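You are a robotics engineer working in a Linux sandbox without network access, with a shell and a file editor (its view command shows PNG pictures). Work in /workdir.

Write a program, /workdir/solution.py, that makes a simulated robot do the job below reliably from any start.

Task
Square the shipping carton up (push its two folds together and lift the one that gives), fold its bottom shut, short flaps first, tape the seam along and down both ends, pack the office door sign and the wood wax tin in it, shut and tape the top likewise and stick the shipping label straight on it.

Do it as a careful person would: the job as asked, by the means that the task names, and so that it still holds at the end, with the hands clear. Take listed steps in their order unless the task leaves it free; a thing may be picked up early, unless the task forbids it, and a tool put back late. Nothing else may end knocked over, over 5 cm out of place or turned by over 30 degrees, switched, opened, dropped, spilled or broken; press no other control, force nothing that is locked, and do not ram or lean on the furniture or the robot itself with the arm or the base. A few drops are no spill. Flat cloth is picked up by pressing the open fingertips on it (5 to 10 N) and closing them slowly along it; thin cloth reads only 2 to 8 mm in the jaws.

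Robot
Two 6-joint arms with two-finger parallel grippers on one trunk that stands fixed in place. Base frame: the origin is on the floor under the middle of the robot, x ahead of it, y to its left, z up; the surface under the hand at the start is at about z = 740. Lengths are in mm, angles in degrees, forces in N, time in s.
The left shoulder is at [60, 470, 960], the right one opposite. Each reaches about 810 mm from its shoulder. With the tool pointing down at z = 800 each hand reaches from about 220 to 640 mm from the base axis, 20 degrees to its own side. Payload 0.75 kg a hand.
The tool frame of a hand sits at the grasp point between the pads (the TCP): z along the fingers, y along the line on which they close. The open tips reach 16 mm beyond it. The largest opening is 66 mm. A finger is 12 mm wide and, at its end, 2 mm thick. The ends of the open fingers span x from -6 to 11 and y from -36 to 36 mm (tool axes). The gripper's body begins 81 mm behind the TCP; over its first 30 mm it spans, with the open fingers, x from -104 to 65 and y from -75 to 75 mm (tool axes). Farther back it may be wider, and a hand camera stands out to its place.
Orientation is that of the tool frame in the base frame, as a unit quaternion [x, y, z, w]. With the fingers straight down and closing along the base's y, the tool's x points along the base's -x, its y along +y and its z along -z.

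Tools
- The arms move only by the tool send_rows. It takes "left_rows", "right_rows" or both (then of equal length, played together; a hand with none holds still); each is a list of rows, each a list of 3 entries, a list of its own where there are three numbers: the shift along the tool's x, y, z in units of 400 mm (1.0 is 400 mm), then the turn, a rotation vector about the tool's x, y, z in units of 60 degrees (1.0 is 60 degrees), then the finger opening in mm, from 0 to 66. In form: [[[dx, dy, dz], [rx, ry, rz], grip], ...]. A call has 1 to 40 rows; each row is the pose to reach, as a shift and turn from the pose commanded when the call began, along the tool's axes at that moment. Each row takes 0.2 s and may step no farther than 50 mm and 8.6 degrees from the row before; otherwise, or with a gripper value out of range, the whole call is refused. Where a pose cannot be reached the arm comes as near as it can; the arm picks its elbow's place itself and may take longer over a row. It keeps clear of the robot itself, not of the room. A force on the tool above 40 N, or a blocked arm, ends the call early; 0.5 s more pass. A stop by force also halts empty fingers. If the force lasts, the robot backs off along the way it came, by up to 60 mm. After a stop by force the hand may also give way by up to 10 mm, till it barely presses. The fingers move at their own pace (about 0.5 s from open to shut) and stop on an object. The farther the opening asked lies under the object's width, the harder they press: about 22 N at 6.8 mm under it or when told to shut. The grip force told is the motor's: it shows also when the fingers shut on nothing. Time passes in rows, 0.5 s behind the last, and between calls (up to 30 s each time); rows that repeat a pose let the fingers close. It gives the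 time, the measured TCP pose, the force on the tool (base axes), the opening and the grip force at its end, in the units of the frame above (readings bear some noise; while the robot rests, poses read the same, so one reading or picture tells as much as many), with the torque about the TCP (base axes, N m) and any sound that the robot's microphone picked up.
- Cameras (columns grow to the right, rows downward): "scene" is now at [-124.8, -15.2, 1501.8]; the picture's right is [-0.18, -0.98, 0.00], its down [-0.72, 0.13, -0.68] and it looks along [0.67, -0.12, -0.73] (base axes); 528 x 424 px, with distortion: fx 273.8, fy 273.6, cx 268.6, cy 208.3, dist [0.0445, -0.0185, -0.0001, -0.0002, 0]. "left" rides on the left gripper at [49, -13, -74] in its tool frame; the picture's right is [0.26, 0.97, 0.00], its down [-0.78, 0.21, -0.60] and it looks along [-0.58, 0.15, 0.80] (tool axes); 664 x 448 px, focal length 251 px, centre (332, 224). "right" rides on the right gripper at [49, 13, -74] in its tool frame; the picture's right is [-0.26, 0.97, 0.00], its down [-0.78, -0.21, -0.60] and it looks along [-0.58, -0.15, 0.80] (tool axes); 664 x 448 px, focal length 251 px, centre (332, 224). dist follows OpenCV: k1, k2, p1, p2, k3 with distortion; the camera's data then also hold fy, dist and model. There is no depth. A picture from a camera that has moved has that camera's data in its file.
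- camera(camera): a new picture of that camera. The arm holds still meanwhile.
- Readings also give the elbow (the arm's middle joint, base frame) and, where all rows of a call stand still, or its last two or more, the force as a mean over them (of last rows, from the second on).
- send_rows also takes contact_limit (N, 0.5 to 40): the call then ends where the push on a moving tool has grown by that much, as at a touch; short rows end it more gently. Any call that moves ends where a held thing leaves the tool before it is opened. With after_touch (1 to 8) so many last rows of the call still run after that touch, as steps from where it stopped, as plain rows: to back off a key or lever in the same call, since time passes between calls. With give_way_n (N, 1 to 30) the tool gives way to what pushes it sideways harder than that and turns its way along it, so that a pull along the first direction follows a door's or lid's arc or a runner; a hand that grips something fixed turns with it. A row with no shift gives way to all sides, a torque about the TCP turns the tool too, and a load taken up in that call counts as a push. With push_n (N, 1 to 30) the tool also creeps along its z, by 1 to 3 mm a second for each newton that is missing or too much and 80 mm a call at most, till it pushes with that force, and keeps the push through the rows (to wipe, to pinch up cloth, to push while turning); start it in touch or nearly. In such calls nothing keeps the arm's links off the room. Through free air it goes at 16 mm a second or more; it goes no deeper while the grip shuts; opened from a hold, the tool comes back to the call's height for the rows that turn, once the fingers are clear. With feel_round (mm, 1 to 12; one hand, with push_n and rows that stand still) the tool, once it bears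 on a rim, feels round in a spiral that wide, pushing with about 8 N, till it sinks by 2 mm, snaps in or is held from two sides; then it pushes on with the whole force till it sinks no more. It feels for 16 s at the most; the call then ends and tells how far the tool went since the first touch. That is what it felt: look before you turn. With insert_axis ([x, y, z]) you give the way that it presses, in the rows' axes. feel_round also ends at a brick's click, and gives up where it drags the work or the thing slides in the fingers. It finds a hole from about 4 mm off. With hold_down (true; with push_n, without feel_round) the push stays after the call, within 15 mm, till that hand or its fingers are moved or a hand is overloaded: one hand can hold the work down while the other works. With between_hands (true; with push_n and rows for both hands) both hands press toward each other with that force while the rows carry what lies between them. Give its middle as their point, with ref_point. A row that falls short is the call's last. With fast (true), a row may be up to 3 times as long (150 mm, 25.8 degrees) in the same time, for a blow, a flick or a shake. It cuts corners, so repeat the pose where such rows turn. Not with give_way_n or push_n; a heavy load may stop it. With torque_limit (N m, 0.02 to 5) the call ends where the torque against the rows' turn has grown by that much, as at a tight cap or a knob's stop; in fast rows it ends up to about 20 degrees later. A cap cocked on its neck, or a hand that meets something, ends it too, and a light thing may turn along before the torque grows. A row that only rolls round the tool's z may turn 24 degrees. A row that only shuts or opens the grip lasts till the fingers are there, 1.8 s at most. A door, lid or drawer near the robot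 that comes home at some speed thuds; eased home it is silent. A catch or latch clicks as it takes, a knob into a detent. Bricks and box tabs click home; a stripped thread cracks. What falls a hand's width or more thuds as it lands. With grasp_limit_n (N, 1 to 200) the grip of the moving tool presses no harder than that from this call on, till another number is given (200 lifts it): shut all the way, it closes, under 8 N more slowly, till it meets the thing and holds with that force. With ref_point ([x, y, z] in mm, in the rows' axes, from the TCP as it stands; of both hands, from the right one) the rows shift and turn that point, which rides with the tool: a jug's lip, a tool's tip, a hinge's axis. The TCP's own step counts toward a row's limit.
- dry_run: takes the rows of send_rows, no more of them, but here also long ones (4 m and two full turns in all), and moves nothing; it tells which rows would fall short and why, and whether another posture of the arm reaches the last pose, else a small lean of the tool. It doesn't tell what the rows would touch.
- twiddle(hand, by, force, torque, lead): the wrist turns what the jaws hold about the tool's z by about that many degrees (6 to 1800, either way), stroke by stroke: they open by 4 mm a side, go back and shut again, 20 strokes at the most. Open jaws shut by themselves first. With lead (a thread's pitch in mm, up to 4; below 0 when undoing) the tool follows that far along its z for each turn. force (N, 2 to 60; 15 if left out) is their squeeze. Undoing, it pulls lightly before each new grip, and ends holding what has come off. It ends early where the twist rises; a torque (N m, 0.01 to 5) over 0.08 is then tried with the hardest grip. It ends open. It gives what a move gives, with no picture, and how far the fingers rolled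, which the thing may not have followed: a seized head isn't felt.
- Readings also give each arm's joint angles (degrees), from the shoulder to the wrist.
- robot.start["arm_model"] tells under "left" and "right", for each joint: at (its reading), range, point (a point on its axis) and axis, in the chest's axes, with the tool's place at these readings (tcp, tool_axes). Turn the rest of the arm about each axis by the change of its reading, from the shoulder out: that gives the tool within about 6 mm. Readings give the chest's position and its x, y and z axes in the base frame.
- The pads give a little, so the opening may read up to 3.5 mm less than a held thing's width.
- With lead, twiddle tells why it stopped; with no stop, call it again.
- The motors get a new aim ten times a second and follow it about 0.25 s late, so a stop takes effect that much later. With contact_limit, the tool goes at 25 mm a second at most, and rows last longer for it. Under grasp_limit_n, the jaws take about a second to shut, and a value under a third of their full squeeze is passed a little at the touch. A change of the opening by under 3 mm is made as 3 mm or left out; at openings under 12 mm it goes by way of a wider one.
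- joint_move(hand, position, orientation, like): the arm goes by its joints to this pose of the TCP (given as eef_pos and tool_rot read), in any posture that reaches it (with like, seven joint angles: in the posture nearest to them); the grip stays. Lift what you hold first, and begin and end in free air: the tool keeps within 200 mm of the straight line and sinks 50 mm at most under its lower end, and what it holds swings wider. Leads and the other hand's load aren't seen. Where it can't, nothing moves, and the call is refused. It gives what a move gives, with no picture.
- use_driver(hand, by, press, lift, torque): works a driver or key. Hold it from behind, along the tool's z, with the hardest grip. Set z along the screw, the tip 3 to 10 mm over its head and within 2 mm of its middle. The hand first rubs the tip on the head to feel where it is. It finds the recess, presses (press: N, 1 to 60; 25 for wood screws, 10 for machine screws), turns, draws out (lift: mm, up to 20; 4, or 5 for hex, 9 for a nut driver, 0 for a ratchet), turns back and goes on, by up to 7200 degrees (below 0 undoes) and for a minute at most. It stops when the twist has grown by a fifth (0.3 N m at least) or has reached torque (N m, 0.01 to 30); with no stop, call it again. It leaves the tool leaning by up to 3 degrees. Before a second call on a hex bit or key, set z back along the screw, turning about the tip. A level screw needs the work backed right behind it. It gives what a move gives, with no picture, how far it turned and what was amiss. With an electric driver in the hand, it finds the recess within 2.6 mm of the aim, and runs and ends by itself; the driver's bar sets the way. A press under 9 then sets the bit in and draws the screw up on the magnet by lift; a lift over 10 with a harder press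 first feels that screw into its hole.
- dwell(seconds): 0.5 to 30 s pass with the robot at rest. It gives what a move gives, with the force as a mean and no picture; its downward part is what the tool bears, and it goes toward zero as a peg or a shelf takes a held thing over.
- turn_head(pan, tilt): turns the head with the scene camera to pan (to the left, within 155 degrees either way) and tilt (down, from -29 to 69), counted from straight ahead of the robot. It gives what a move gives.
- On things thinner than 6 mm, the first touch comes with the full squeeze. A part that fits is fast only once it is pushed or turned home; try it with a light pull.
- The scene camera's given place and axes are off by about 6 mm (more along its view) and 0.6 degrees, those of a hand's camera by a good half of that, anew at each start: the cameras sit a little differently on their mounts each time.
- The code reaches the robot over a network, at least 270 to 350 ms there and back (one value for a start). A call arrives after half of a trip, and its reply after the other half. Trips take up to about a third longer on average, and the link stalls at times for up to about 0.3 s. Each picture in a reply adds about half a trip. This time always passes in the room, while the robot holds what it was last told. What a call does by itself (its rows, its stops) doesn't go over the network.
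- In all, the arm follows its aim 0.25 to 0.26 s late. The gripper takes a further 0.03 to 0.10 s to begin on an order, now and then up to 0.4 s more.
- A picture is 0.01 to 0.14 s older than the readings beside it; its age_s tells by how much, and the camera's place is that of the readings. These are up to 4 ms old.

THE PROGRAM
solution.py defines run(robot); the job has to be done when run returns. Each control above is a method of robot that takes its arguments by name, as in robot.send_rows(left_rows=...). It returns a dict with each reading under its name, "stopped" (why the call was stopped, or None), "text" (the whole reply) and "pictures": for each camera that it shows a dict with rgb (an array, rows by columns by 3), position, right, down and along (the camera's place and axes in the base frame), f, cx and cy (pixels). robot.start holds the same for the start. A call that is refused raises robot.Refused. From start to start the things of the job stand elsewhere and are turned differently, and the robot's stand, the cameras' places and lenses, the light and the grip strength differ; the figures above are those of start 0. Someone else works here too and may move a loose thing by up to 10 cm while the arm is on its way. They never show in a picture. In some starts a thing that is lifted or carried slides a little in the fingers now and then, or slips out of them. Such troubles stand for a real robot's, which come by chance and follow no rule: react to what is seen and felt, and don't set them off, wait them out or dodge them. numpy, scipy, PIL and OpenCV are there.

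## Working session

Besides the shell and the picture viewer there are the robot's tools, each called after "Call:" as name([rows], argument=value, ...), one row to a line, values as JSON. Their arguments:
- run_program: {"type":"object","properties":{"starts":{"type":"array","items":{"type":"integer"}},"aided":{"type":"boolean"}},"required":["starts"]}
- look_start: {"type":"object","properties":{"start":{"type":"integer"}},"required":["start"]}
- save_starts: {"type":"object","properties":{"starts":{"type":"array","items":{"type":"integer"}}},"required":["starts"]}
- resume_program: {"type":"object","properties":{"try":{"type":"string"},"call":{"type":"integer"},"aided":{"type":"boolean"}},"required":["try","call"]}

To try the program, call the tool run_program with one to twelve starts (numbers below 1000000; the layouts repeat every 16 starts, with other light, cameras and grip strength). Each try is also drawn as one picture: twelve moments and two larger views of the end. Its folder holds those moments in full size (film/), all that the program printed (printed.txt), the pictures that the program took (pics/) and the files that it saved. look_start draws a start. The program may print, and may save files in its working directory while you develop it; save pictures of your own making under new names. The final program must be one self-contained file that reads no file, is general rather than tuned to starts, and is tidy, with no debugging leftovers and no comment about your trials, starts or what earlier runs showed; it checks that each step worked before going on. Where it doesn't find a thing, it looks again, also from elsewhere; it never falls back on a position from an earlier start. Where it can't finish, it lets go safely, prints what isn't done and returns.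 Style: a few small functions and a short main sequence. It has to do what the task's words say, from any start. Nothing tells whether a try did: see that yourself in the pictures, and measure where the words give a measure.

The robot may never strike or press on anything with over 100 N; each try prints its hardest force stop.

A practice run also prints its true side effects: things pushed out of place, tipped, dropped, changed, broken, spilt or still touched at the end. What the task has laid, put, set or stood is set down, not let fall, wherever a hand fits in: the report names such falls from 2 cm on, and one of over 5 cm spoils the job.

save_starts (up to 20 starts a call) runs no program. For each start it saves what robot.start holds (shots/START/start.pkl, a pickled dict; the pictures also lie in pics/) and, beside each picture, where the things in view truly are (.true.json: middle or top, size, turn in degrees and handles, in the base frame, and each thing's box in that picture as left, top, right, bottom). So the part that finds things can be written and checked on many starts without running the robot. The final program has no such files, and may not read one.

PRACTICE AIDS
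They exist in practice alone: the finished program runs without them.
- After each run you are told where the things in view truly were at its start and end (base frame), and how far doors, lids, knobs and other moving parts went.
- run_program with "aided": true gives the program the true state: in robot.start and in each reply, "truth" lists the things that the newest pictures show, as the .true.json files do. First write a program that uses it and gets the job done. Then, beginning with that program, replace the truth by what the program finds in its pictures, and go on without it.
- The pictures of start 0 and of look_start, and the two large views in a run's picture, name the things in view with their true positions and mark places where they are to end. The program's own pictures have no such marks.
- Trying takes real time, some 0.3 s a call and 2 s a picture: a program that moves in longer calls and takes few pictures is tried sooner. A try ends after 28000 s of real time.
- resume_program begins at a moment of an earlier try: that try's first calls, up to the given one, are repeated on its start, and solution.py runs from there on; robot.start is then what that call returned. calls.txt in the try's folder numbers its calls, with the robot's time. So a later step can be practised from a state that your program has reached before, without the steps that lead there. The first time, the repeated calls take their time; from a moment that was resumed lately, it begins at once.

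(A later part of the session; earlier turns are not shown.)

Call:
run_program(starts=[1,2,3,5,6,7,13,14], aided=true)

```text
start 1: the program ran to its end; ended at 1446 s after 582 calls; force stops 0; side effects: none; picture: runs/081_start1/film.png
truly, at the start (base frame, mm): shipping carton middle [395.0, -139.0, 742.0], turned -87.0 degrees; office door sign middle [424.0, 276.0, 752.0], turned 91.0 degrees; shipping carton inside top [350.0, -141.0, 818.0], turned -87.0 degrees; wood wax tin middle [318.0, 128.0, 753.0], turned -137.0 degrees; shipping label middle [603.0, 140.0, 815.0], turned -100.0 degrees; shipping carton left bottom flap middle [308.0, -108.0, 748.0], turned to 0.0 degrees (shut 90.0, open 0.0); shipping carton front bottom flap middle [306.0, -143.0, 742.0], turned to 0.0 degrees (shut 90.0, open 0.0); shipping carton left wall middle [393.0, -104.0, 748.0], turned to 2.0 degrees (shut 90.0, open 0.0); shipping carton left top flap middle [478.0, -100.0, 748.0], turned to 0.0 degrees (shut 90.0, open 0.0); shipping carton back bottom flap middle [313.0, -293.0, 751.0], turned to 0.0 degrees (shut 90.0, open 0.0); label feeder middle [629.0, 136.0, 777.0], turned -100.0 degrees; shipping carton back wall middle [402.0, -289.0, 751.0], turned to 178.0 degrees (shut 90.0, open 0.0); shipping carton front top flap middle [483.0, -134.0, 742.0], turned to 0.0 degrees (shut 90.0, open 0.0); shipping carton back top flap middle [491.0, -284.0, 751.0], turned to 0.0 degrees (shut 90.0, open 0.0)
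truly, at the end (base frame, mm): shipping carton middle [294.0, -172.0, 792.0], turned 144.0 degrees; shipping label middle [360.0, -86.0, 845.0], turned -127.0 degrees; red tape gun middle [460.0, -478.0, 769.0], turned 19.0 degrees; shipping carton front top flap middle [317.0, -142.0, 843.0], turned to 90.2 degrees (shut 90.0, open 0.0); shipping carton left top flap middle [402.0, -155.0, 839.0], turned to 90.6 degrees (shut 90.0, open 0.0)
truly, parts that move: shipping carton left bottom flap turns from 90 (shut) to 0 (open) degrees: 0 at the start, -0.6 to 138.4 on the way, 89.7 at the end; shipping carton front bottom flap turns from 90 (shut) to 0 (open) degrees: 0 at the start, -21.5 to 90.3 on the way, 90 at the end; shipping carton left wall turns from 90 (shut) to 0 (open) degrees: 2 at the start, 2 to 135 on the way, 92 at the end; shipping carton left top flap turns from 90 (shut) to 0 (open) degrees: 0 at the start, 0 to 150.1 on the way, 90.6 at the end; shipping carton back bottom flap turns from 90 (shut) to 0 (open) degrees: 0 at the start, -21.6 to 90.4 on the way, 90 at the end; shipping carton back wall turns from 90 (shut) to 0 (open) degrees: 178 at the start, 45 to 178 on the way, 88 at the end; shipping carton front top flap turns from 90 (shut) to 0 (open) degrees: 0 at the start, -23.8 to 90.4 on the way, 90.2 at the end; shipping carton back top flap turns from 90 (shut) to 0 (open) degrees: 0 at the start, -24.8 to 90.4 on the way, 90.4 at the end
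Trouble: the door sign was missed
Trouble: the short flap does not go down
step 19 1446s

start 2: the program ran to its end; ended at 295 s after 140 calls; force stops 0; side effects: none; picture: runs/081_start2/film.png
truly, at the start (base frame, mm): shipping carton middle [355.0, -152.0, 742.0], turned -75.0 degrees; office door sign middle [345.0, 70.0, 752.0], turned -141.0 degrees; shipping carton inside top [312.0, -164.0, 818.0], turned -75.0 degrees; wood wax tin middle [294.0, 224.0, 753.0], turned -170.0 degrees; shipping label middle [480.0, 108.0, 815.0], turned -103.0 degrees; shipping carton back top flap middle [479.0, -273.0, 751.0], turned to 0.0 degrees (shut 90.0, open 0.0); shipping carton back wall middle [394.0, -297.0, 751.0], turned to 178.0 degrees (shut 90.0, open 0.0); shipping carton front top flap middle [440.0, -129.0, 742.0], turned to 0.0 degrees (shut 90.0, open 0.0); shipping carton back bottom flap middle [308.0, -320.0, 751.0], turned to 0.0 degrees (shut 90.0, open 0.0); shipping carton left top flap middle [427.0, -96.0, 748.0], turned to 0.0 degrees (shut 90.0, open 0.0); shipping carton left wall middle [345.0, -118.0, 748.0], turned to 2.0 degrees (shut 90.0, open 0.0); label feeder middle [506.0, 102.0, 777.0], turned -103.0 degrees; shipping carton front bottom flap middle [269.0, -175.0, 742.0], turned to 0.0 degrees (shut 90.0, open 0.0); shipping carton left bottom flap middle [263.0, -140.0, 748.0], turned to 0.0 degrees (shut 90.0, open 0.0); leaflet middle [715.0, -195.0, 873.0], turned -96.0 degrees; red tape gun middle [450.0, -567.0, 769.0], turned 7.0 degrees
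truly, at the end (base frame, mm): shipping carton middle [305.0, -229.0, 742.0], turned -92.0 degrees; office door sign middle [448.0, 332.0, 752.0], turned 1.0 degrees; shipping carton inside top [260.0, -227.0, 818.0], turned -92.0 degrees; wood wax tin middle [287.0, 331.0, 753.0], turned -95.0 degrees; shipping label middle [480.0, 108.0, 815.0], turned -103.0 degrees; shipping carton back bottom flap middle [214.0, -268.0, 889.0], turned to 0.1 degrees (shut 90.0, open 0.0); shipping carton right bottom flap middle [215.0, -358.0, 815.0], turned to 0.3 degrees (shut 90.0, open 0.0); shipping carton back wall middle [303.0, -271.0, 889.0], turned to 106.3 degrees (shut 90.0, open 0.0); shipping carton right wall middle [300.0, -362.0, 815.0], turned to 73.7 degrees (shut 90.0, open 0.0); shipping carton right top flap middle [385.0, -365.0, 815.0], turned to -0.0 degrees (shut 90.0, open 0.0); shipping carton back top flap middle [392.0, -274.0, 889.0], turned to 0.1 degrees (shut 90.0, open 0.0); red tape gun middle [450.0, -567.0, 769.0], turned 7.0 degrees; shipping carton front bottom flap middle [216.0, -226.0, 742.0], turned to 0.1 degrees (shut 90.0, open 0.0); shipping carton left bottom flap middle [223.0, -135.0, 816.0], turned to 0.0 degrees (shut 90.0, open 0.0); shipping carton left wall middle [308.0, -138.0, 816.0], turned to 73.7 degrees (shut 90.0, open 0.0); shipping carton front top flap middle [393.0, -232.0, 742.0], turned to 0.2 degrees (shut 90.0, open 0.0)
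truly, parts that move: shipping carton back top flap turns from 90 (shut) to 0 (open) degrees: 0 at the start, 0 to 0.1 on the way, 0.1 at the end; shipping carton back wall turns from 90 (shut) to 0 (open) degrees: 178 at the start, 47.5 to 178 on the way, 106.3 at the end; shipping carton front top flap turns from 90 (shut) to 0 (open) degrees: 0 at the start, 0 to 0.2 on the way, 0.2 at the end; shipping carton back bottom flap turns from 90 (shut) to 0 (open) degrees: 0 at the start, 0 to 0.1 on the way, 0.1 at the end; shipping carton left top flap turns from 90 (shut) to 0 (open) degrees: 0 at the start, 0 to 0 on the way, 0 at the end; shipping carton left wall turns from 90 (shut) to 0 (open) degrees: 2 at the start, 2 to 132.5 on the way, 73.7 at the end; shipping carton front bottom flap turns from 90 (shut) to 0 (open) degrees: 0 at the start, 0 to 0.4 on the way, 0.1 at the end; shipping carton left bottom flap turns from 90 (shut) to 0 (open) degrees: 0 at the start, 0 to 0 on the way, 0 at the end
Trouble: a pose is out of reach
Trouble: a pose is out of reach
FAILED at open the carton
step 3 295s

start 3: the program ran to its end; ended at 812 s after 316 calls; force stops 0; side effects: none; picture: runs/081_start3/film.png
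truly, at the start (base frame, mm): shipping carton middle [494.0, -210.0, 742.0], turned -81.0 degrees; office door sign middle [368.0, 7.0, 752.0], turned 87.0 degrees; shipping carton inside top [450.0, -217.0, 818.0], turned -81.0 degrees; wood wax tin middle [475.0, -27.0, 753.0], turned -56.0 degrees; shipping label middle [505.0, 170.0, 815.0], turned -102.0 degrees; shipping carton front bottom flap middle [406.0, -224.0, 742.0], turned to 0.0 degrees (shut 90.0, open 0.0); shipping carton left bottom flap middle [404.0, -189.0, 748.0], turned to 0.0 degrees (shut 90.0, open 0.0); shipping carton back bottom flap middle [430.0, -372.0, 751.0], turned to 0.0 degrees (shut 90.0, open 0.0); shipping carton left wall middle [488.0, -175.0, 748.0], turned to 2.0 degrees (shut 90.0, open 0.0); shipping carton back wall middle [518.0, -358.0, 751.0], turned to 178.0 degrees (shut 90.0, open 0.0); label feeder middle [530.0, 164.0, 777.0], turned -102.0 degrees; shipping carton left top flap middle [572.0, -161.0, 748.0], turned to 0.0 degrees (shut 90.0, open 0.0); shipping carton front top flap middle [581.0, -195.0, 742.0], turned to 0.0 degrees (shut 90.0, open 0.0); shipping carton back top flap middle [605.0, -343.0, 751.0], turned to 0.0 degrees (shut 90.0, open 0.0); red tape gun middle [492.0, -563.0, 769.0], turned 14.0 degrees
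truly, at the end (base frame, mm): shipping carton middle [408.0, -50.0, 866.0], turned 132.0 degrees; office door sign middle [390.0, 326.0, 752.0], turned 179.0 degrees; wood wax tin middle [553.0, 326.0, 753.0], turned -6.0 degrees; shipping label middle [505.0, 170.0, 815.0], turned -102.0 degrees; shipping carton back bottom flap middle [314.0, -130.0, 940.0], turned to 53.2 degrees (shut 90.0, open 0.0); shipping carton back wall middle [291.0, -150.0, 866.0], turned to 91.1 degrees (shut 90.0, open 0.0); shipping carton left bottom flap middle [399.0, -155.0, 914.0], turned to 88.4 degrees (shut 90.0, open 0.0); red tape gun middle [461.0, -603.0, 769.0], turned 11.0 degrees; shipping carton left wall middle [423.0, -184.0, 866.0], turned to 88.9 degrees (shut 90.0, open 0.0)
truly, parts that move: shipping carton front bottom flap turns from 90 (shut) to 0 (open) degrees: 0 at the start, -22.2 to 90.3 on the way, 42.4 at the end; shipping carton left bottom flap turns from 90 (shut) to 0 (open) degrees: 0 at the start, -2.1 to 146.7 on the way, 88.4 at the end; shipping carton back bottom flap turns from 90 (shut) to 0 (open) degrees: 0 at the start, -30.3 to 90.3 on the way, 53.2 at the end; shipping carton left wall turns from 90 (shut) to 0 (open) degrees: 2 at the start, 2 to 135 on the way, 88.9 at the end; shipping carton back wall turns from 90 (shut) to 0 (open) degrees: 178 at the start, 45 to 178 on the way, 91.1 at the end; shipping carton left top flap turns from 90 (shut) to 0 (open) degrees: 0 at the start, -1 to 0 on the way, -0.9 at the end; shipping carton front top flap turns from 90 (shut) to 0 (open) degrees: 0 at the start, -2.2 to 11.3 on the way, 1.6 at the end; shipping carton back top flap turns from 90 (shut) to 0 (open) degrees: 0 at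 the start, -15.6 to 16.9 on the way, -1.3 at the end
Trouble: the short flap does not go down
Trouble: stopped in row 10 (right hand): the held thing left the tool; the commanded pose is now the measured one
Trouble: the long flaps are not shut
FAILED at shut and tape the bottom
step 8 812s

start 5: the program ran to its end; ended at 942 s after 378 calls; force stops 0; side effects: order gun is still touched; picture: runs/081_start5/film.png
truly, at the start (base frame, mm): office door sign middle [423.0, 37.0, 752.0], turned -43.0 degrees; shipping carton inside top [455.0, -180.0, 818.0], turned -79.0 degrees; wood wax tin middle [500.0, 220.0, 753.0], turned 106.0 degrees; shipping label middle [585.0, 96.0, 815.0], turned -97.0 degrees; shipping carton left bottom flap middle [409.0, -153.0, 748.0], turned to 0.0 degrees (shut 90.0, open 0.0); shipping carton front bottom flap middle [411.0, -189.0, 742.0], turned to 0.0 degrees (shut 90.0, open 0.0); shipping carton left wall middle [492.0, -137.0, 748.0], turned to 2.0 degrees (shut 90.0, open 0.0); shipping carton back bottom flap middle [440.0, -336.0, 751.0], turned to 0.0 degrees (shut 90.0, open 0.0); shipping carton back wall middle [527.0, -319.0, 751.0], turned to 178.0 degrees (shut 90.0, open 0.0); shipping carton left top flap middle [575.0, -121.0, 748.0], turned to 0.0 degrees (shut 90.0, open 0.0); shipping carton front top flap middle [586.0, -155.0, 742.0], turned to 0.0 degrees (shut 90.0, open 0.0); label feeder middle [611.0, 93.0, 777.0], turned -97.0 degrees; shipping carton back top flap middle [614.0, -302.0, 751.0], turned to 0.0 degrees (shut 90.0, open 0.0)
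truly, at the end (base frame, mm): shipping carton middle [401.0, -64.0, 866.0], turned 138.0 degrees; office door sign middle [507.0, 307.0, 752.0], turned 0.0 degrees; shipping carton inside top [349.0, -120.0, 911.0], turned 138.0 degrees; wood wax tin middle [351.0, 298.0, 753.0], turned 136.0 degrees; shipping label middle [585.0, 96.0, 815.0], turned -97.0 degrees; red tape gun middle [459.0, -607.0, 849.0], turned -1.0 degrees; shipping carton front bottom flap middle [375.0, -92.0, 917.0], turned to 90.3 degrees (shut 90.0, open 0.0); shipping carton right bottom flap middle [297.0, -72.0, 913.0], turned to 90.0 degrees (shut 90.0, open 0.0); shipping carton back bottom flap middle [327.0, -153.0, 917.0], turned to 90.2 degrees (shut 90.0, open 0.0); shipping carton left bottom flap middle [405.0, -173.0, 913.0], turned to 90.0 degrees (shut 90.0, open 0.0); shipping carton right wall middle [268.0, -48.0, 866.0], turned to 92.1 degrees (shut 90.0, open 0.0); shipping carton left wall middle [434.0, -197.0, 866.0], turned to 92.1 degrees (shut 90.0, open 0.0); shipping carton back wall middle [302.0, -181.0, 866.0], turned to 87.9 degrees (shut 90.0, open 0.0); shipping carton front top flap middle [400.0, -64.0, 778.0], turned to 1.2 degrees (shut 90.0, open 0.0); shipping carton right top flap middle [268.0, -48.0, 782.0], turned to 0.2 degrees (shut 90.0, open 0.0); shipping carton left top flap middle [434.0, -197.0, 782.0], turned to -0.0 degrees (shut 90.0, open 0.0)
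truly, parts that move: shipping carton left bottom flap turns from 90 (shut) to 0 (open) degrees: 0 at the start, -2.4 to 144.1 on the way, 90 at the end; shipping carton front bottom flap turns from 90 (shut) to 0 (open) degrees: 0 at the start, -20.9 to 90.3 on the way, 90.3 at the end; shipping carton left wall turns from 90 (shut) to 0 (open) degrees: 2 at the start, 2 to 135 on the way, 92.1 at the end; shipping carton back bottom flap turns from 90 (shut) to 0 (open) degrees: 0 at the start, -21.1 to 90.3 on the way, 90.2 at the end; shipping carton back wall turns from 90 (shut) to 0 (open) degrees: 178 at the start, 45 to 178 on the way, 87.9 at the end; shipping carton left top flap turns from 90 (shut) to 0 (open) degrees: 0 at the start, -0.1 to 0 on the way, -0 at the end; shipping carton front top flap turns from 90 (shut) to 0 (open) degrees: 0 at the start, -0.7 to 7.8 on the way, 1.2 at the end; shipping carton back top flap turns from 90 (shut) to 0 (open) degrees: 0 at the start, -5.9 to 6.9 on the way, 0.4 at the end
Trouble: the tape does not cover the seam
Trouble: the tape gun is not to be seen in the hand
On the way out: the tape gun is not to be seen in the hand
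FAILED at shut and tape the bottom
step 8 941s

start 6: the program ran to its end; ended at 529 s after 210 calls; force stops 0; side effects: none; picture: runs/081_start6/film.png
truly, at the start (base frame, mm): office door sign middle [460.0, -29.0, 752.0], turned -26.0 degrees; shipping carton inside top [504.0, -234.0, 818.0], turned -108.0 degrees; wood wax tin middle [385.0, 156.0, 753.0], turned 91.0 degrees; shipping label middle [550.0, 151.0, 815.0], turned -115.0 degrees; shipping carton back bottom flap middle [415.0, -363.0, 751.0], turned to 0.0 degrees (shut 90.0, open 0.0); shipping carton back wall middle [500.0, -391.0, 751.0], turned to 178.0 degrees (shut 90.0, open 0.0); shipping carton front bottom flap middle [462.0, -221.0, 742.0], turned to 0.0 degrees (shut 90.0, open 0.0); label feeder middle [574.0, 140.0, 777.0], turned -115.0 degrees; shipping carton left bottom flap middle [476.0, -189.0, 748.0], turned to 0.0 degrees (shut 90.0, open 0.0); shipping carton left wall middle [557.0, -215.0, 748.0], turned to 2.0 degrees (shut 90.0, open 0.0); shipping carton back top flap middle [585.0, -418.0, 751.0], turned to 0.0 degrees (shut 90.0, open 0.0); shipping carton front top flap middle [631.0, -276.0, 742.0], turned to 0.0 degrees (shut 90.0, open 0.0); shipping carton left top flap middle [638.0, -241.0, 748.0], turned to 0.0 degrees (shut 90.0, open 0.0); red tape gun middle [534.0, -641.0, 769.0], turned 24.0 degrees
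truly, at the end (base frame, mm): shipping carton middle [457.0, 12.0, 866.0], turned 169.0 degrees; office door sign middle [569.0, 301.0, 752.0], turned 0.0 degrees; shipping carton inside top [442.0, -63.0, 911.0], turned 169.0 degrees; wood wax tin middle [402.0, 301.0, 753.0], turned 136.0 degrees; shipping label middle [550.0, 151.0, 815.0], turned -115.0 degrees; shipping carton back bottom flap middle [374.0, -123.0, 955.0], turned to -8.5 degrees (shut 90.0, open 0.0); shipping carton back wall middle [375.0, -118.0, 866.0], turned to 111.5 degrees (shut 90.0, open 0.0)
truly, parts that move: shipping carton back bottom flap turns from 90 (shut) to 0 (open) degrees: 0 at the start, -21 to 0 on the way, -8.5 at the end; shipping carton back wall turns from 90 (shut) to 0 (open) degrees: 178 at the start, 45 to 178 on the way, 111.5 at the end; shipping carton front bottom flap turns from 90 (shut) to 0 (open) degrees: 0 at the start, -20.9 to 0.2 on the way, -7.8 at the end; shipping carton left bottom flap turns from 90 (shut) to 0 (open) degrees: 0 at the start, -3.1 to 21.9 on the way, 9.8 at the end; shipping carton left wall turns from 90 (shut) to 0 (open) degrees: 2 at the start, 2 to 135 on the way, 68.5 at the end; shipping carton back top flap turns from 90 (shut) to 0 (open) degrees: 0 at the start, -1.9 to 5.4 on the way, 0.1 at the end; shipping carton front top flap turns from 90 (shut) to 0 (open) degrees: 0 at the start, -0.7 to 2.3 on the way, 0.5 at the end; shipping carton left top flap turns from 90 (shut) to 0 (open) degrees: 0 at the start, 0 to 0 on the way, 0 at the end
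Trouble: the short flap does not go down
Trouble: the short flap does not go down
FAILED at fold the first short bottom flap
step 6 529s

start 7: the program ran to its end; ended at 1389 s after 552 calls; force stops 0; side effects: none; picture: runs/081_start7/film.png
truly, at the start (base frame, mm): shipping carton middle [388.0, -162.0, 742.0], turned -87.0 degrees; office door sign middle [330.0, 81.0, 752.0], turned 8.0 degrees; shipping carton inside top [343.0, -164.0, 818.0], turned -87.0 degrees; wood wax tin middle [567.0, 235.0, 753.0], turned -64.0 degrees; shipping label middle [536.0, 91.0, 815.0], turned -84.0 degrees; shipping carton left bottom flap middle [301.0, -131.0, 748.0], turned to 0.0 degrees (shut 90.0, open 0.0); shipping carton left wall middle [386.0, -127.0, 748.0], turned to 2.0 degrees (shut 90.0, open 0.0); shipping carton front bottom flap middle [299.0, -166.0, 742.0], turned to 0.0 degrees (shut 90.0, open 0.0); shipping carton left top flap middle [471.0, -123.0, 748.0], turned to 0.0 degrees (shut 90.0, open 0.0); label feeder middle [561.0, 94.0, 777.0], turned -84.0 degrees; shipping carton front top flap middle [476.0, -158.0, 742.0], turned to 0.0 degrees (shut 90.0, open 0.0); shipping carton back bottom flap middle [306.0, -316.0, 751.0], turned to 0.0 degrees (shut 90.0, open 0.0); shipping carton back wall middle [394.0, -312.0, 751.0], turned to 178.0 degrees (shut 90.0, open 0.0); shipping carton back top flap middle [483.0, -308.0, 751.0], turned to 0.0 degrees (shut 90.0, open 0.0)
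truly, at the end (base frame, mm): shipping carton middle [276.0, -184.0, 792.0], turned 145.0 degrees; shipping label middle [334.0, -97.0, 846.0], turned -125.0 degrees; shipping carton front top flap middle [298.0, -153.0, 843.0], turned to 90.4 degrees (shut 90.0, open 0.0); shipping carton left top flap middle [384.0, -164.0, 839.0], turned to 90.7 degrees (shut 90.0, open 0.0); shipping carton right top flap middle [261.0, -82.0, 837.0], turned to 92.6 degrees (shut 90.0, open 0.0); shipping carton left wall middle [414.0, -187.0, 792.0], turned to 92.0 degrees (shut 90.0, open 0.0); shipping carton right wall middle [231.0, -59.0, 792.0], turned to 92.0 degrees (shut 90.0, open 0.0); red tape gun middle [473.0, -527.0, 769.0], turned 23.0 degrees; shipping carton back top flap middle [347.0, -93.0, 843.0], turned to 90.4 degrees (shut 90.0, open 0.0)
truly, parts that move: shipping carton left bottom flap turns from 90 (shut) to 0 (open) degrees: 0 at the start, -0.8 to 144.3 on the way, 89.7 at the end; shipping carton left wall turns from 90 (shut) to 0 (open) degrees: 2 at the start, 2 to 135 on the way, 92 at the end; shipping carton front bottom flap turns from 90 (shut) to 0 (open) degrees: 0 at the start, -21.3 to 90.3 on the way, 90 at the end; shipping carton left top flap turns from 90 (shut) to 0 (open) degrees: 0 at the start, 0 to 149.6 on the way, 90.7 at the end; shipping carton front top flap turns from 90 (shut) to 0 (open) degrees: 0 at the start, -22.3 to 90.6 on the way, 90.4 at the end; shipping carton back bottom flap turns from 90 (shut) to 0 (open) degrees: 0 at the start, -21.6 to 90.3 on the way, 90 at the end; shipping carton back wall turns from 90 (shut) to 0 (open) degrees: 178 at the start, 45 to 178 on the way, 88 at the end; shipping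 carton back top flap turns from 90 (shut) to 0 (open) degrees: 0 at the start, -24.4 to 90.4 on the way, 90.4 at the end
Trouble: the short flap does not go down
Trouble: the controller broke the call off; the robot may have moved
On the way out: the controller broke the call off; the robot may have moved
Trouble: the controller broke the call off; the robot may have moved
On the way out: the controller broke the call off; the robot may have moved
FAILED at stick the label on
step 18 1385s

start 13: the program ran to its end; ended at 661 s after 264 calls; force stops 1, the hardest at 40 N; side effects: none; picture: runs/081_start13/film.png
truly, at the start (base frame, mm): shipping carton middle [469.0, -147.0, 742.0], turned -75.0 degrees; office door sign middle [474.0, 88.0, 752.0], turned 19.0 degrees; shipping carton inside top [426.0, -158.0, 818.0], turned -75.0 degrees; wood wax tin middle [444.0, 184.0, 753.0], turned 113.0 degrees; shipping label middle [640.0, 133.0, 815.0], turned -108.0 degrees; shipping carton left bottom flap middle [378.0, -135.0, 748.0], turned to 0.0 degrees (shut 90.0, open 0.0); shipping carton front bottom flap middle [383.0, -170.0, 742.0], turned to 0.0 degrees (shut 90.0, open 0.0); shipping carton left wall middle [460.0, -113.0, 748.0], turned to 2.0 degrees (shut 90.0, open 0.0); shipping carton back bottom flap middle [421.0, -315.0, 751.0], turned to 0.0 degrees (shut 90.0, open 0.0); shipping carton left top flap middle [542.0, -92.0, 748.0], turned to 0.0 degrees (shut 90.0, open 0.0); shipping carton front top flap middle [555.0, -125.0, 742.0], turned to 0.0 degrees (shut 90.0, open 0.0); shipping carton back wall middle [507.0, -292.0, 751.0], turned to 178.0 degrees (shut 90.0, open 0.0); shipping carton back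 top flap middle [593.0, -270.0, 751.0], turned to 0.0 degrees (shut 90.0, open 0.0)
truly, at the end (base frame, mm): shipping carton middle [431.0, -253.0, 742.0], turned 174.0 degrees; office door sign middle [571.0, 331.0, 752.0], turned 0.0 degrees; wood wax tin middle [401.0, 329.0, 753.0], turned 150.0 degrees; shipping label middle [640.0, 133.0, 815.0], turned -108.0 degrees; shipping carton back top flap middle [425.0, -341.0, 898.0], turned to -3.3 degrees (shut 90.0, open 0.0); shipping carton right top flap middle [313.0, -325.0, 819.0], turned to 0.0 degrees (shut 90.0, open 0.0); shipping carton back wall middle [435.0, -253.0, 895.0], turned to 88.8 degrees (shut 90.0, open 0.0); shipping carton right wall middle [322.0, -241.0, 819.0], turned to 91.2 degrees (shut 90.0, open 0.0); shipping carton front top flap middle [422.0, -341.0, 742.0], turned to 0.6 degrees (shut 90.0, open 0.0); shipping carton right bottom flap middle [365.0, -195.0, 818.0], turned to 84.7 degrees (shut 90.0, open 0.0); shipping carton left top flap middle [535.0, -349.0, 819.0], turned to 0.0 degrees (shut 90.0, open 0.0); shipping carton back bottom flap middle [444.0, -165.0, 896.0], turned to -0.7 degrees (shut 90.0, open 0.0)
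truly, parts that move: shipping carton left bottom flap turns from 90 (shut) to 0 (open) degrees: 0 at the start, -2.2 to 147.9 on the way, 87.8 at the end; shipping carton front bottom flap turns from 90 (shut) to 0 (open) degrees: 0 at the start, -20.7 to 23.1 on the way, 17.3 at the end; shipping carton left wall turns from 90 (shut) to 0 (open) degrees: 2 at the start, 2 to 135 on the way, 91.2 at the end; shipping carton back bottom flap turns from 90 (shut) to 0 (open) degrees: 0 at the start, -21.9 to 20.6 on the way, -0.7 at the end; shipping carton left top flap turns from 90 (shut) to 0 (open) degrees: 0 at the start, 0 to 0 on the way, 0 at the end; shipping carton front top flap turns from 90 (shut) to 0 (open) degrees: 0 at the start, -0.9 to 4.2 on the way, 0.6 at the end; shipping carton back wall turns from 90 (shut) to 0 (open) degrees: 178 at the start, 45 to 178 on the way, 88.8 at the end; shipping carton back top flap turns from 90 (shut) to 0 (open) degrees: 0 at the start, -15.8 to 8.6 on the way, -3.3 at the end
Trouble: stopped in row 29 (right hand): the force on the tool passed its limit at 40 N (the readings are from after the stop); the commanded pose is now the measured one
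Trouble: the carton has slid out of the reach of the gun
Trouble: the carton is not as it should be
FAILED at shut and tape the bottom
step 8 661s

start 14: the program ran to its end; ended at 335 s after 158 calls; force stops 0; side effects: none; picture: runs/081_start14/film.png
truly, at the start (base frame, mm): office door sign middle [349.0, 54.0, 752.0], turned -11.0 degrees; shipping carton inside top [449.0, -225.0, 818.0], turned -103.0 degrees; wood wax tin middle [335.0, -47.0, 753.0], turned 79.0 degrees; shipping label middle [535.0, 46.0, 815.0], turned -117.0 degrees; shipping carton back bottom flap middle [373.0, -361.0, 751.0], turned to 0.0 degrees (shut 90.0, open 0.0); shipping carton front bottom flap middle [406.0, -215.0, 742.0], turned to 0.0 degrees (shut 90.0, open 0.0); shipping carton left bottom flap middle [418.0, -182.0, 748.0], turned to 0.0 degrees (shut 90.0, open 0.0); shipping carton back wall middle [459.0, -381.0, 751.0], turned to 178.0 degrees (shut 90.0, open 0.0); shipping carton left wall middle [501.0, -201.0, 748.0], turned to 2.0 degrees (shut 90.0, open 0.0); shipping carton back top flap middle [546.0, -401.0, 751.0], turned to 0.0 degrees (shut 90.0, open 0.0); shipping carton front top flap middle [579.0, -255.0, 742.0], turned to 0.0 degrees (shut 90.0, open 0.0); shipping carton left top flap middle [583.0, -220.0, 748.0], turned to 0.0 degrees (shut 90.0, open 0.0); label feeder middle [558.0, 35.0, 777.0], turned -117.0 degrees; leaflet middle [739.0, -322.0, 873.0], turned -92.0 degrees; red tape gun middle [456.0, -607.0, 769.0], turned 8.0 degrees
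truly, at the end (base frame, mm): shipping carton middle [308.0, -169.0, 742.0], turned -87.0 degrees; office door sign middle [339.0, 296.0, 752.0], turned 0.0 degrees; wood wax tin middle [500.0, 293.0, 753.0], turned 141.0 degrees; shipping label middle [535.0, 46.0, 815.0], turned -117.0 degrees; shipping carton right bottom flap middle [230.0, -303.0, 816.0], turned to 0.0 degrees (shut 90.0, open 0.0); shipping carton right wall middle [314.0, -299.0, 816.0], turned to 76.2 degrees (shut 90.0, open 0.0); shipping carton back bottom flap middle [221.0, -209.0, 891.0], turned to 0.1 degrees (shut 90.0, open 0.0); shipping carton back wall middle [310.0, -205.0, 891.0], turned to 103.8 degrees (shut 90.0, open 0.0); shipping carton right top flap middle [399.0, -294.0, 816.0], turned to -0.0 degrees (shut 90.0, open 0.0); shipping carton back top flap middle [398.0, -200.0, 891.0], turned to 0.0 degrees (shut 90.0, open 0.0); red tape gun middle [456.0, -607.0, 769.0], turned 8.0 degrees
truly, parts that move: shipping carton back bottom flap turns from 90 (shut) to 0 (open) degrees: 0 at the start, 0 to 0.1 on the way, 0.1 at the end; shipping carton front bottom flap turns from 90 (shut) to 0 (open) degrees: 0 at the start, 0 to 1.3 on the way, 1.3 at the end; shipping carton left bottom flap turns from 90 (shut) to 0 (open) degrees: 0 at the start, 0 to 0 on the way, 0 at the end; shipping carton back wall turns from 90 (shut) to 0 (open) degrees: 178 at the start, 47.4 to 178 on the way, 103.8 at the end; shipping carton left wall turns from 90 (shut) to 0 (open) degrees: 2 at the start, 2 to 132.6 on the way, 76.2 at the end; shipping carton back top flap turns from 90 (shut) to 0 (open) degrees: 0 at the start, 0 to 0 on the way, 0 at the end; shipping carton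 front top flap turns from 90 (shut) to 0 (open) degrees: 0 at the start, 0 to 1.2 on the way, 1.2 at the end; shipping carton left top flap turns from 90 (shut) to 0 (open) degrees: 0 at the start, 0 to 0 on the way, 0 at the end
Trouble: the flap was missed
Trouble: the flap was missed
FAILED at open the carton
step 3 335s
```

```bash
cd /workdir; for r in 1 2 3 5 6 7 13 14; do echo "## $r: $(grep -E '^===|TROUBLE|depth' runs/081_start$r/log.txt | sed -E 's/^=== ([0-9]+|end [0-9]+) .*(#[0-9]+).*/[\1\2]/; s/ *depth (-?[0-9]+).*/d\1/; s/\*\*\* TROUBLE (.{0,28}).*/!\1!/' | tr '\n' ' ')"; done; tail -22 runs/081_start7/log.txt | cut -c1-220; tail -8 runs/081_start7/calls.txt | cut -c1-300
```

```text
## 1: [0#0] [1#44] [2#46] [3#83] [4#133] [5#148] [6#157] d40 [7#176] d44 [8#194] [9#281] [10#282] [11#311] [12#319] !the door sign was missed! [13#358] [14#378] d49 [15#406] d24 !the short flap does not go d! d52 [16#445] [17#539] [18#540] [end 19#582] 
## 2: [0#0] [1#37] [2#39] [3#79] !a pose is out of reach! !a pose is out of reach! [end 3#140] 
## 3: [0#0] [1#45] [2#47] [3#85] [4#133] [5#148] [6#157] d6 !the short flap does not go d! d47 [7#220] d43 [8#238] !stopped in row 10 (right han! !the long flaps are not shut! [end 8#316] 
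## 5: [0#0] [1#45] [2#47] [3#85] [4#133] [5#148] [6#157] d42 [7#187] d45 [8#205] !the tape does not cover the ! !the tape gun is not to be se! [end 8#378] 
## 6: [0#0] [1#44] [2#46] [3#84] [4#131] [5#146] [6#155] d35 !the short flap does not go d! d18 !the short flap does not go d! [end 6#210] 
## 7: [0#0] [1#37] [2#39] [3#77] [4#127] [5#142] [6#151] d41 [7#170] d44 [8#188] [9#275] [10#276] [11#306] [12#314] [13#338] [14#360] d49 [15#387] d24 !the short flap does not go d! d54 [16#426] [17#514] [18#515] !the controller broke the cal! !the controller broke the cal! [end 18#548] 
## 13: [0#0] [1#44] [2#46] [3#84] [4#132] [5#147] [6#156] !stopped in row 29 (right han! d49 [7#206] d52 [8#224] !the carton has slid out of t! !the carton is not as it shou! [end 8#264] 
## 14: [0#0] [1#42] [2#44] [3#82] !the flap was missed! !the flap was missed! [end 3#158] 
#531 1336s take_label L[455 87 952] e[3 5 -18] F[0 1 -2] w0  Btf=90 C[277 -186 792] y145 t90 ftf=90 lw=92 rtf=94
#532 1339s lay_label L[314 -70 963] e[2 6 -18] F[-1 3 0] w0  Btf=90 C[277 -186 792] y145 t90 ftf=90 lw=92 rtf=94
#533 pic scene
#534 1341s lay_label L[313 -75 919] e[1 1 -7] F[1 -1 1] w0  Btf=90 C[277 -186 792] y145 t90 ftf=90 lw=92 rtf=94
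#535 1342s lay_label L[314 -74 919] e[2 2 -7] F[0 -1 0] w0  Btf=90 C[277 -186 792] y145 t90 ftf=90 lw=92 rtf=94
#536 1343s lay_label L[312 -74 918] e[0 1 -8] F[1 -2 -2] w0  Btf=90 C[277 -186 792] y145 t90 ftf=90 lw=92 rtf=94
#537 1344s lay_label L[312 -75 922] e[0 1 -4] F[0 -1 -2] w0  Btf=90 C[277 -186 792] y145 t90 ftf=90 lw=92 rtf=94
#538 pic scene
#539 1346s lay_label L[312 -75 923] e[0 1 -3] F[1 -1 -3] w0  Btf=90 C[277 -186 792] y145 t90 ftf=90 lw=92 rtf=94
#540 1349s lay_label L[293 -66 867] e[-4 -1 13] F[0 2 1] w0  Btf=90 C[276 -186 792] y145 t90 ftf=90 lw=92 rtf=94
#541 1354s press_label R[384 -130 933] e[0 -6 -9] F[-4 -3 0] w0  Btf=90 C[276 -186 792] y145 t90 ftf=90 lw=92 rtf=93
#542 1355s press_label R[386 -128 886] e[2 -4 -3] F[2 0 1] w0  Btf=90 C[276 -186 792] y145 t90 ftf=90 lw=92 rtf=93
#543 1363s press_label R[346 -102 862] e[1 -1 6] F[-1 -2 17] w0  Btf=90 C[276 -185 793] y145 t90 ftf=90 lw=92 rtf=93
#544 1365s lay_label L[294 -65 863] e[-3 0 9] F[-1 2 1] w12  Btf=90 C[276 -184 792] y145 t90 ftf=90 lw=92 rtf=93
#545 1369s lay_label L[240 -29 929] e[2 -3 5] F[2 -4 -2] w12  Btf=90 C[276 -184 792] y145 t90 ftf=90 lw=92 rtf=93
#546 1371s lay_label R[342 -104 937] e[-2 -3 -20] F[0 0 -2] w0  Btf=90 C[276 -184 792] y145 t90 ftf=90 lw=92 rtf=93
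*** TROUBLE the controller broke the call off; the robot may have moved
#547 1376s back_off L[240 69 962] e[5 99 15] F[0 1 2] w30  Btf=90 C[276 -184 792] y145 t90 ftf=90 lw=92 rtf=93
*** TROUBLE the controller broke the call off; the robot may have moved
#548 1385s back_off L[60 111 937] e[-176 141 -9] F[0 1 0] w30  Btf=90 C[276 -184 792] y145 t90 ftf=90 lw=92 rtf=93
*** FAILED
=== end 18 #548 1385s
541 1353.5 s send_rows
542 1354.8 s send_rows
543 1362.9 s send_rows
544 1364.6 s send_rows
545 1369.3 s send_rows
546 1371.0 s send_rows
547 1376.3 s send_rows
548 1385.1 s send_rows
```

```bash
cd /workdir; ls; ls dev; wc -l dev/core.py dev/motion.py dev/vision.py dev/bench.py dev/job.py; ls runs | tail -20
```

```text
dev
pics
runs
shots
solution.py
start0
a.py
bench.py
c1.py
c2.py
c3.py
c4.py
c5.py
c6.py
c7.py
cal.py
cal2.py
core.py
dbg.py
e.py
e1.py
e2.py
e3.py
e4.py
e5.py
e6.py
e7.py
e8.py
edges.json
fake.py
fk.sh
fr.py
fr2.py
fr3.py
fr4.py
fr5.py
g1.py
g2.py
g3.py
job.py
l.sh
lay.py
layouts.json
ld.py
lib0.py
lib1.py
log.sh
m1.py
m2.py
m3.py
mk.py
mont.py
motion.py
off.py
old
ov.py
p.sh
parts.txt
s.sh
show.py
sq.sh
sub.py
t.sh
t1.py
t2.py
t3.py
t4.py
t5.py
t6.py
v.sh
vision.py
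vt.py
x1.py
  189 dev/core.py
  225 dev/motion.py
  288 dev/vision.py
  233 dev/bench.py
  753 dev/job.py
 1688 total
076_start13
077_start13
078_start13
079_start0
079_start10
079_start13
079_start15
079_start8
080_start0
080_start13
080_start15
080_start8
081_start1
081_start13
081_start14
081_start2
081_start3
081_start5
081_start6
081_start7
```

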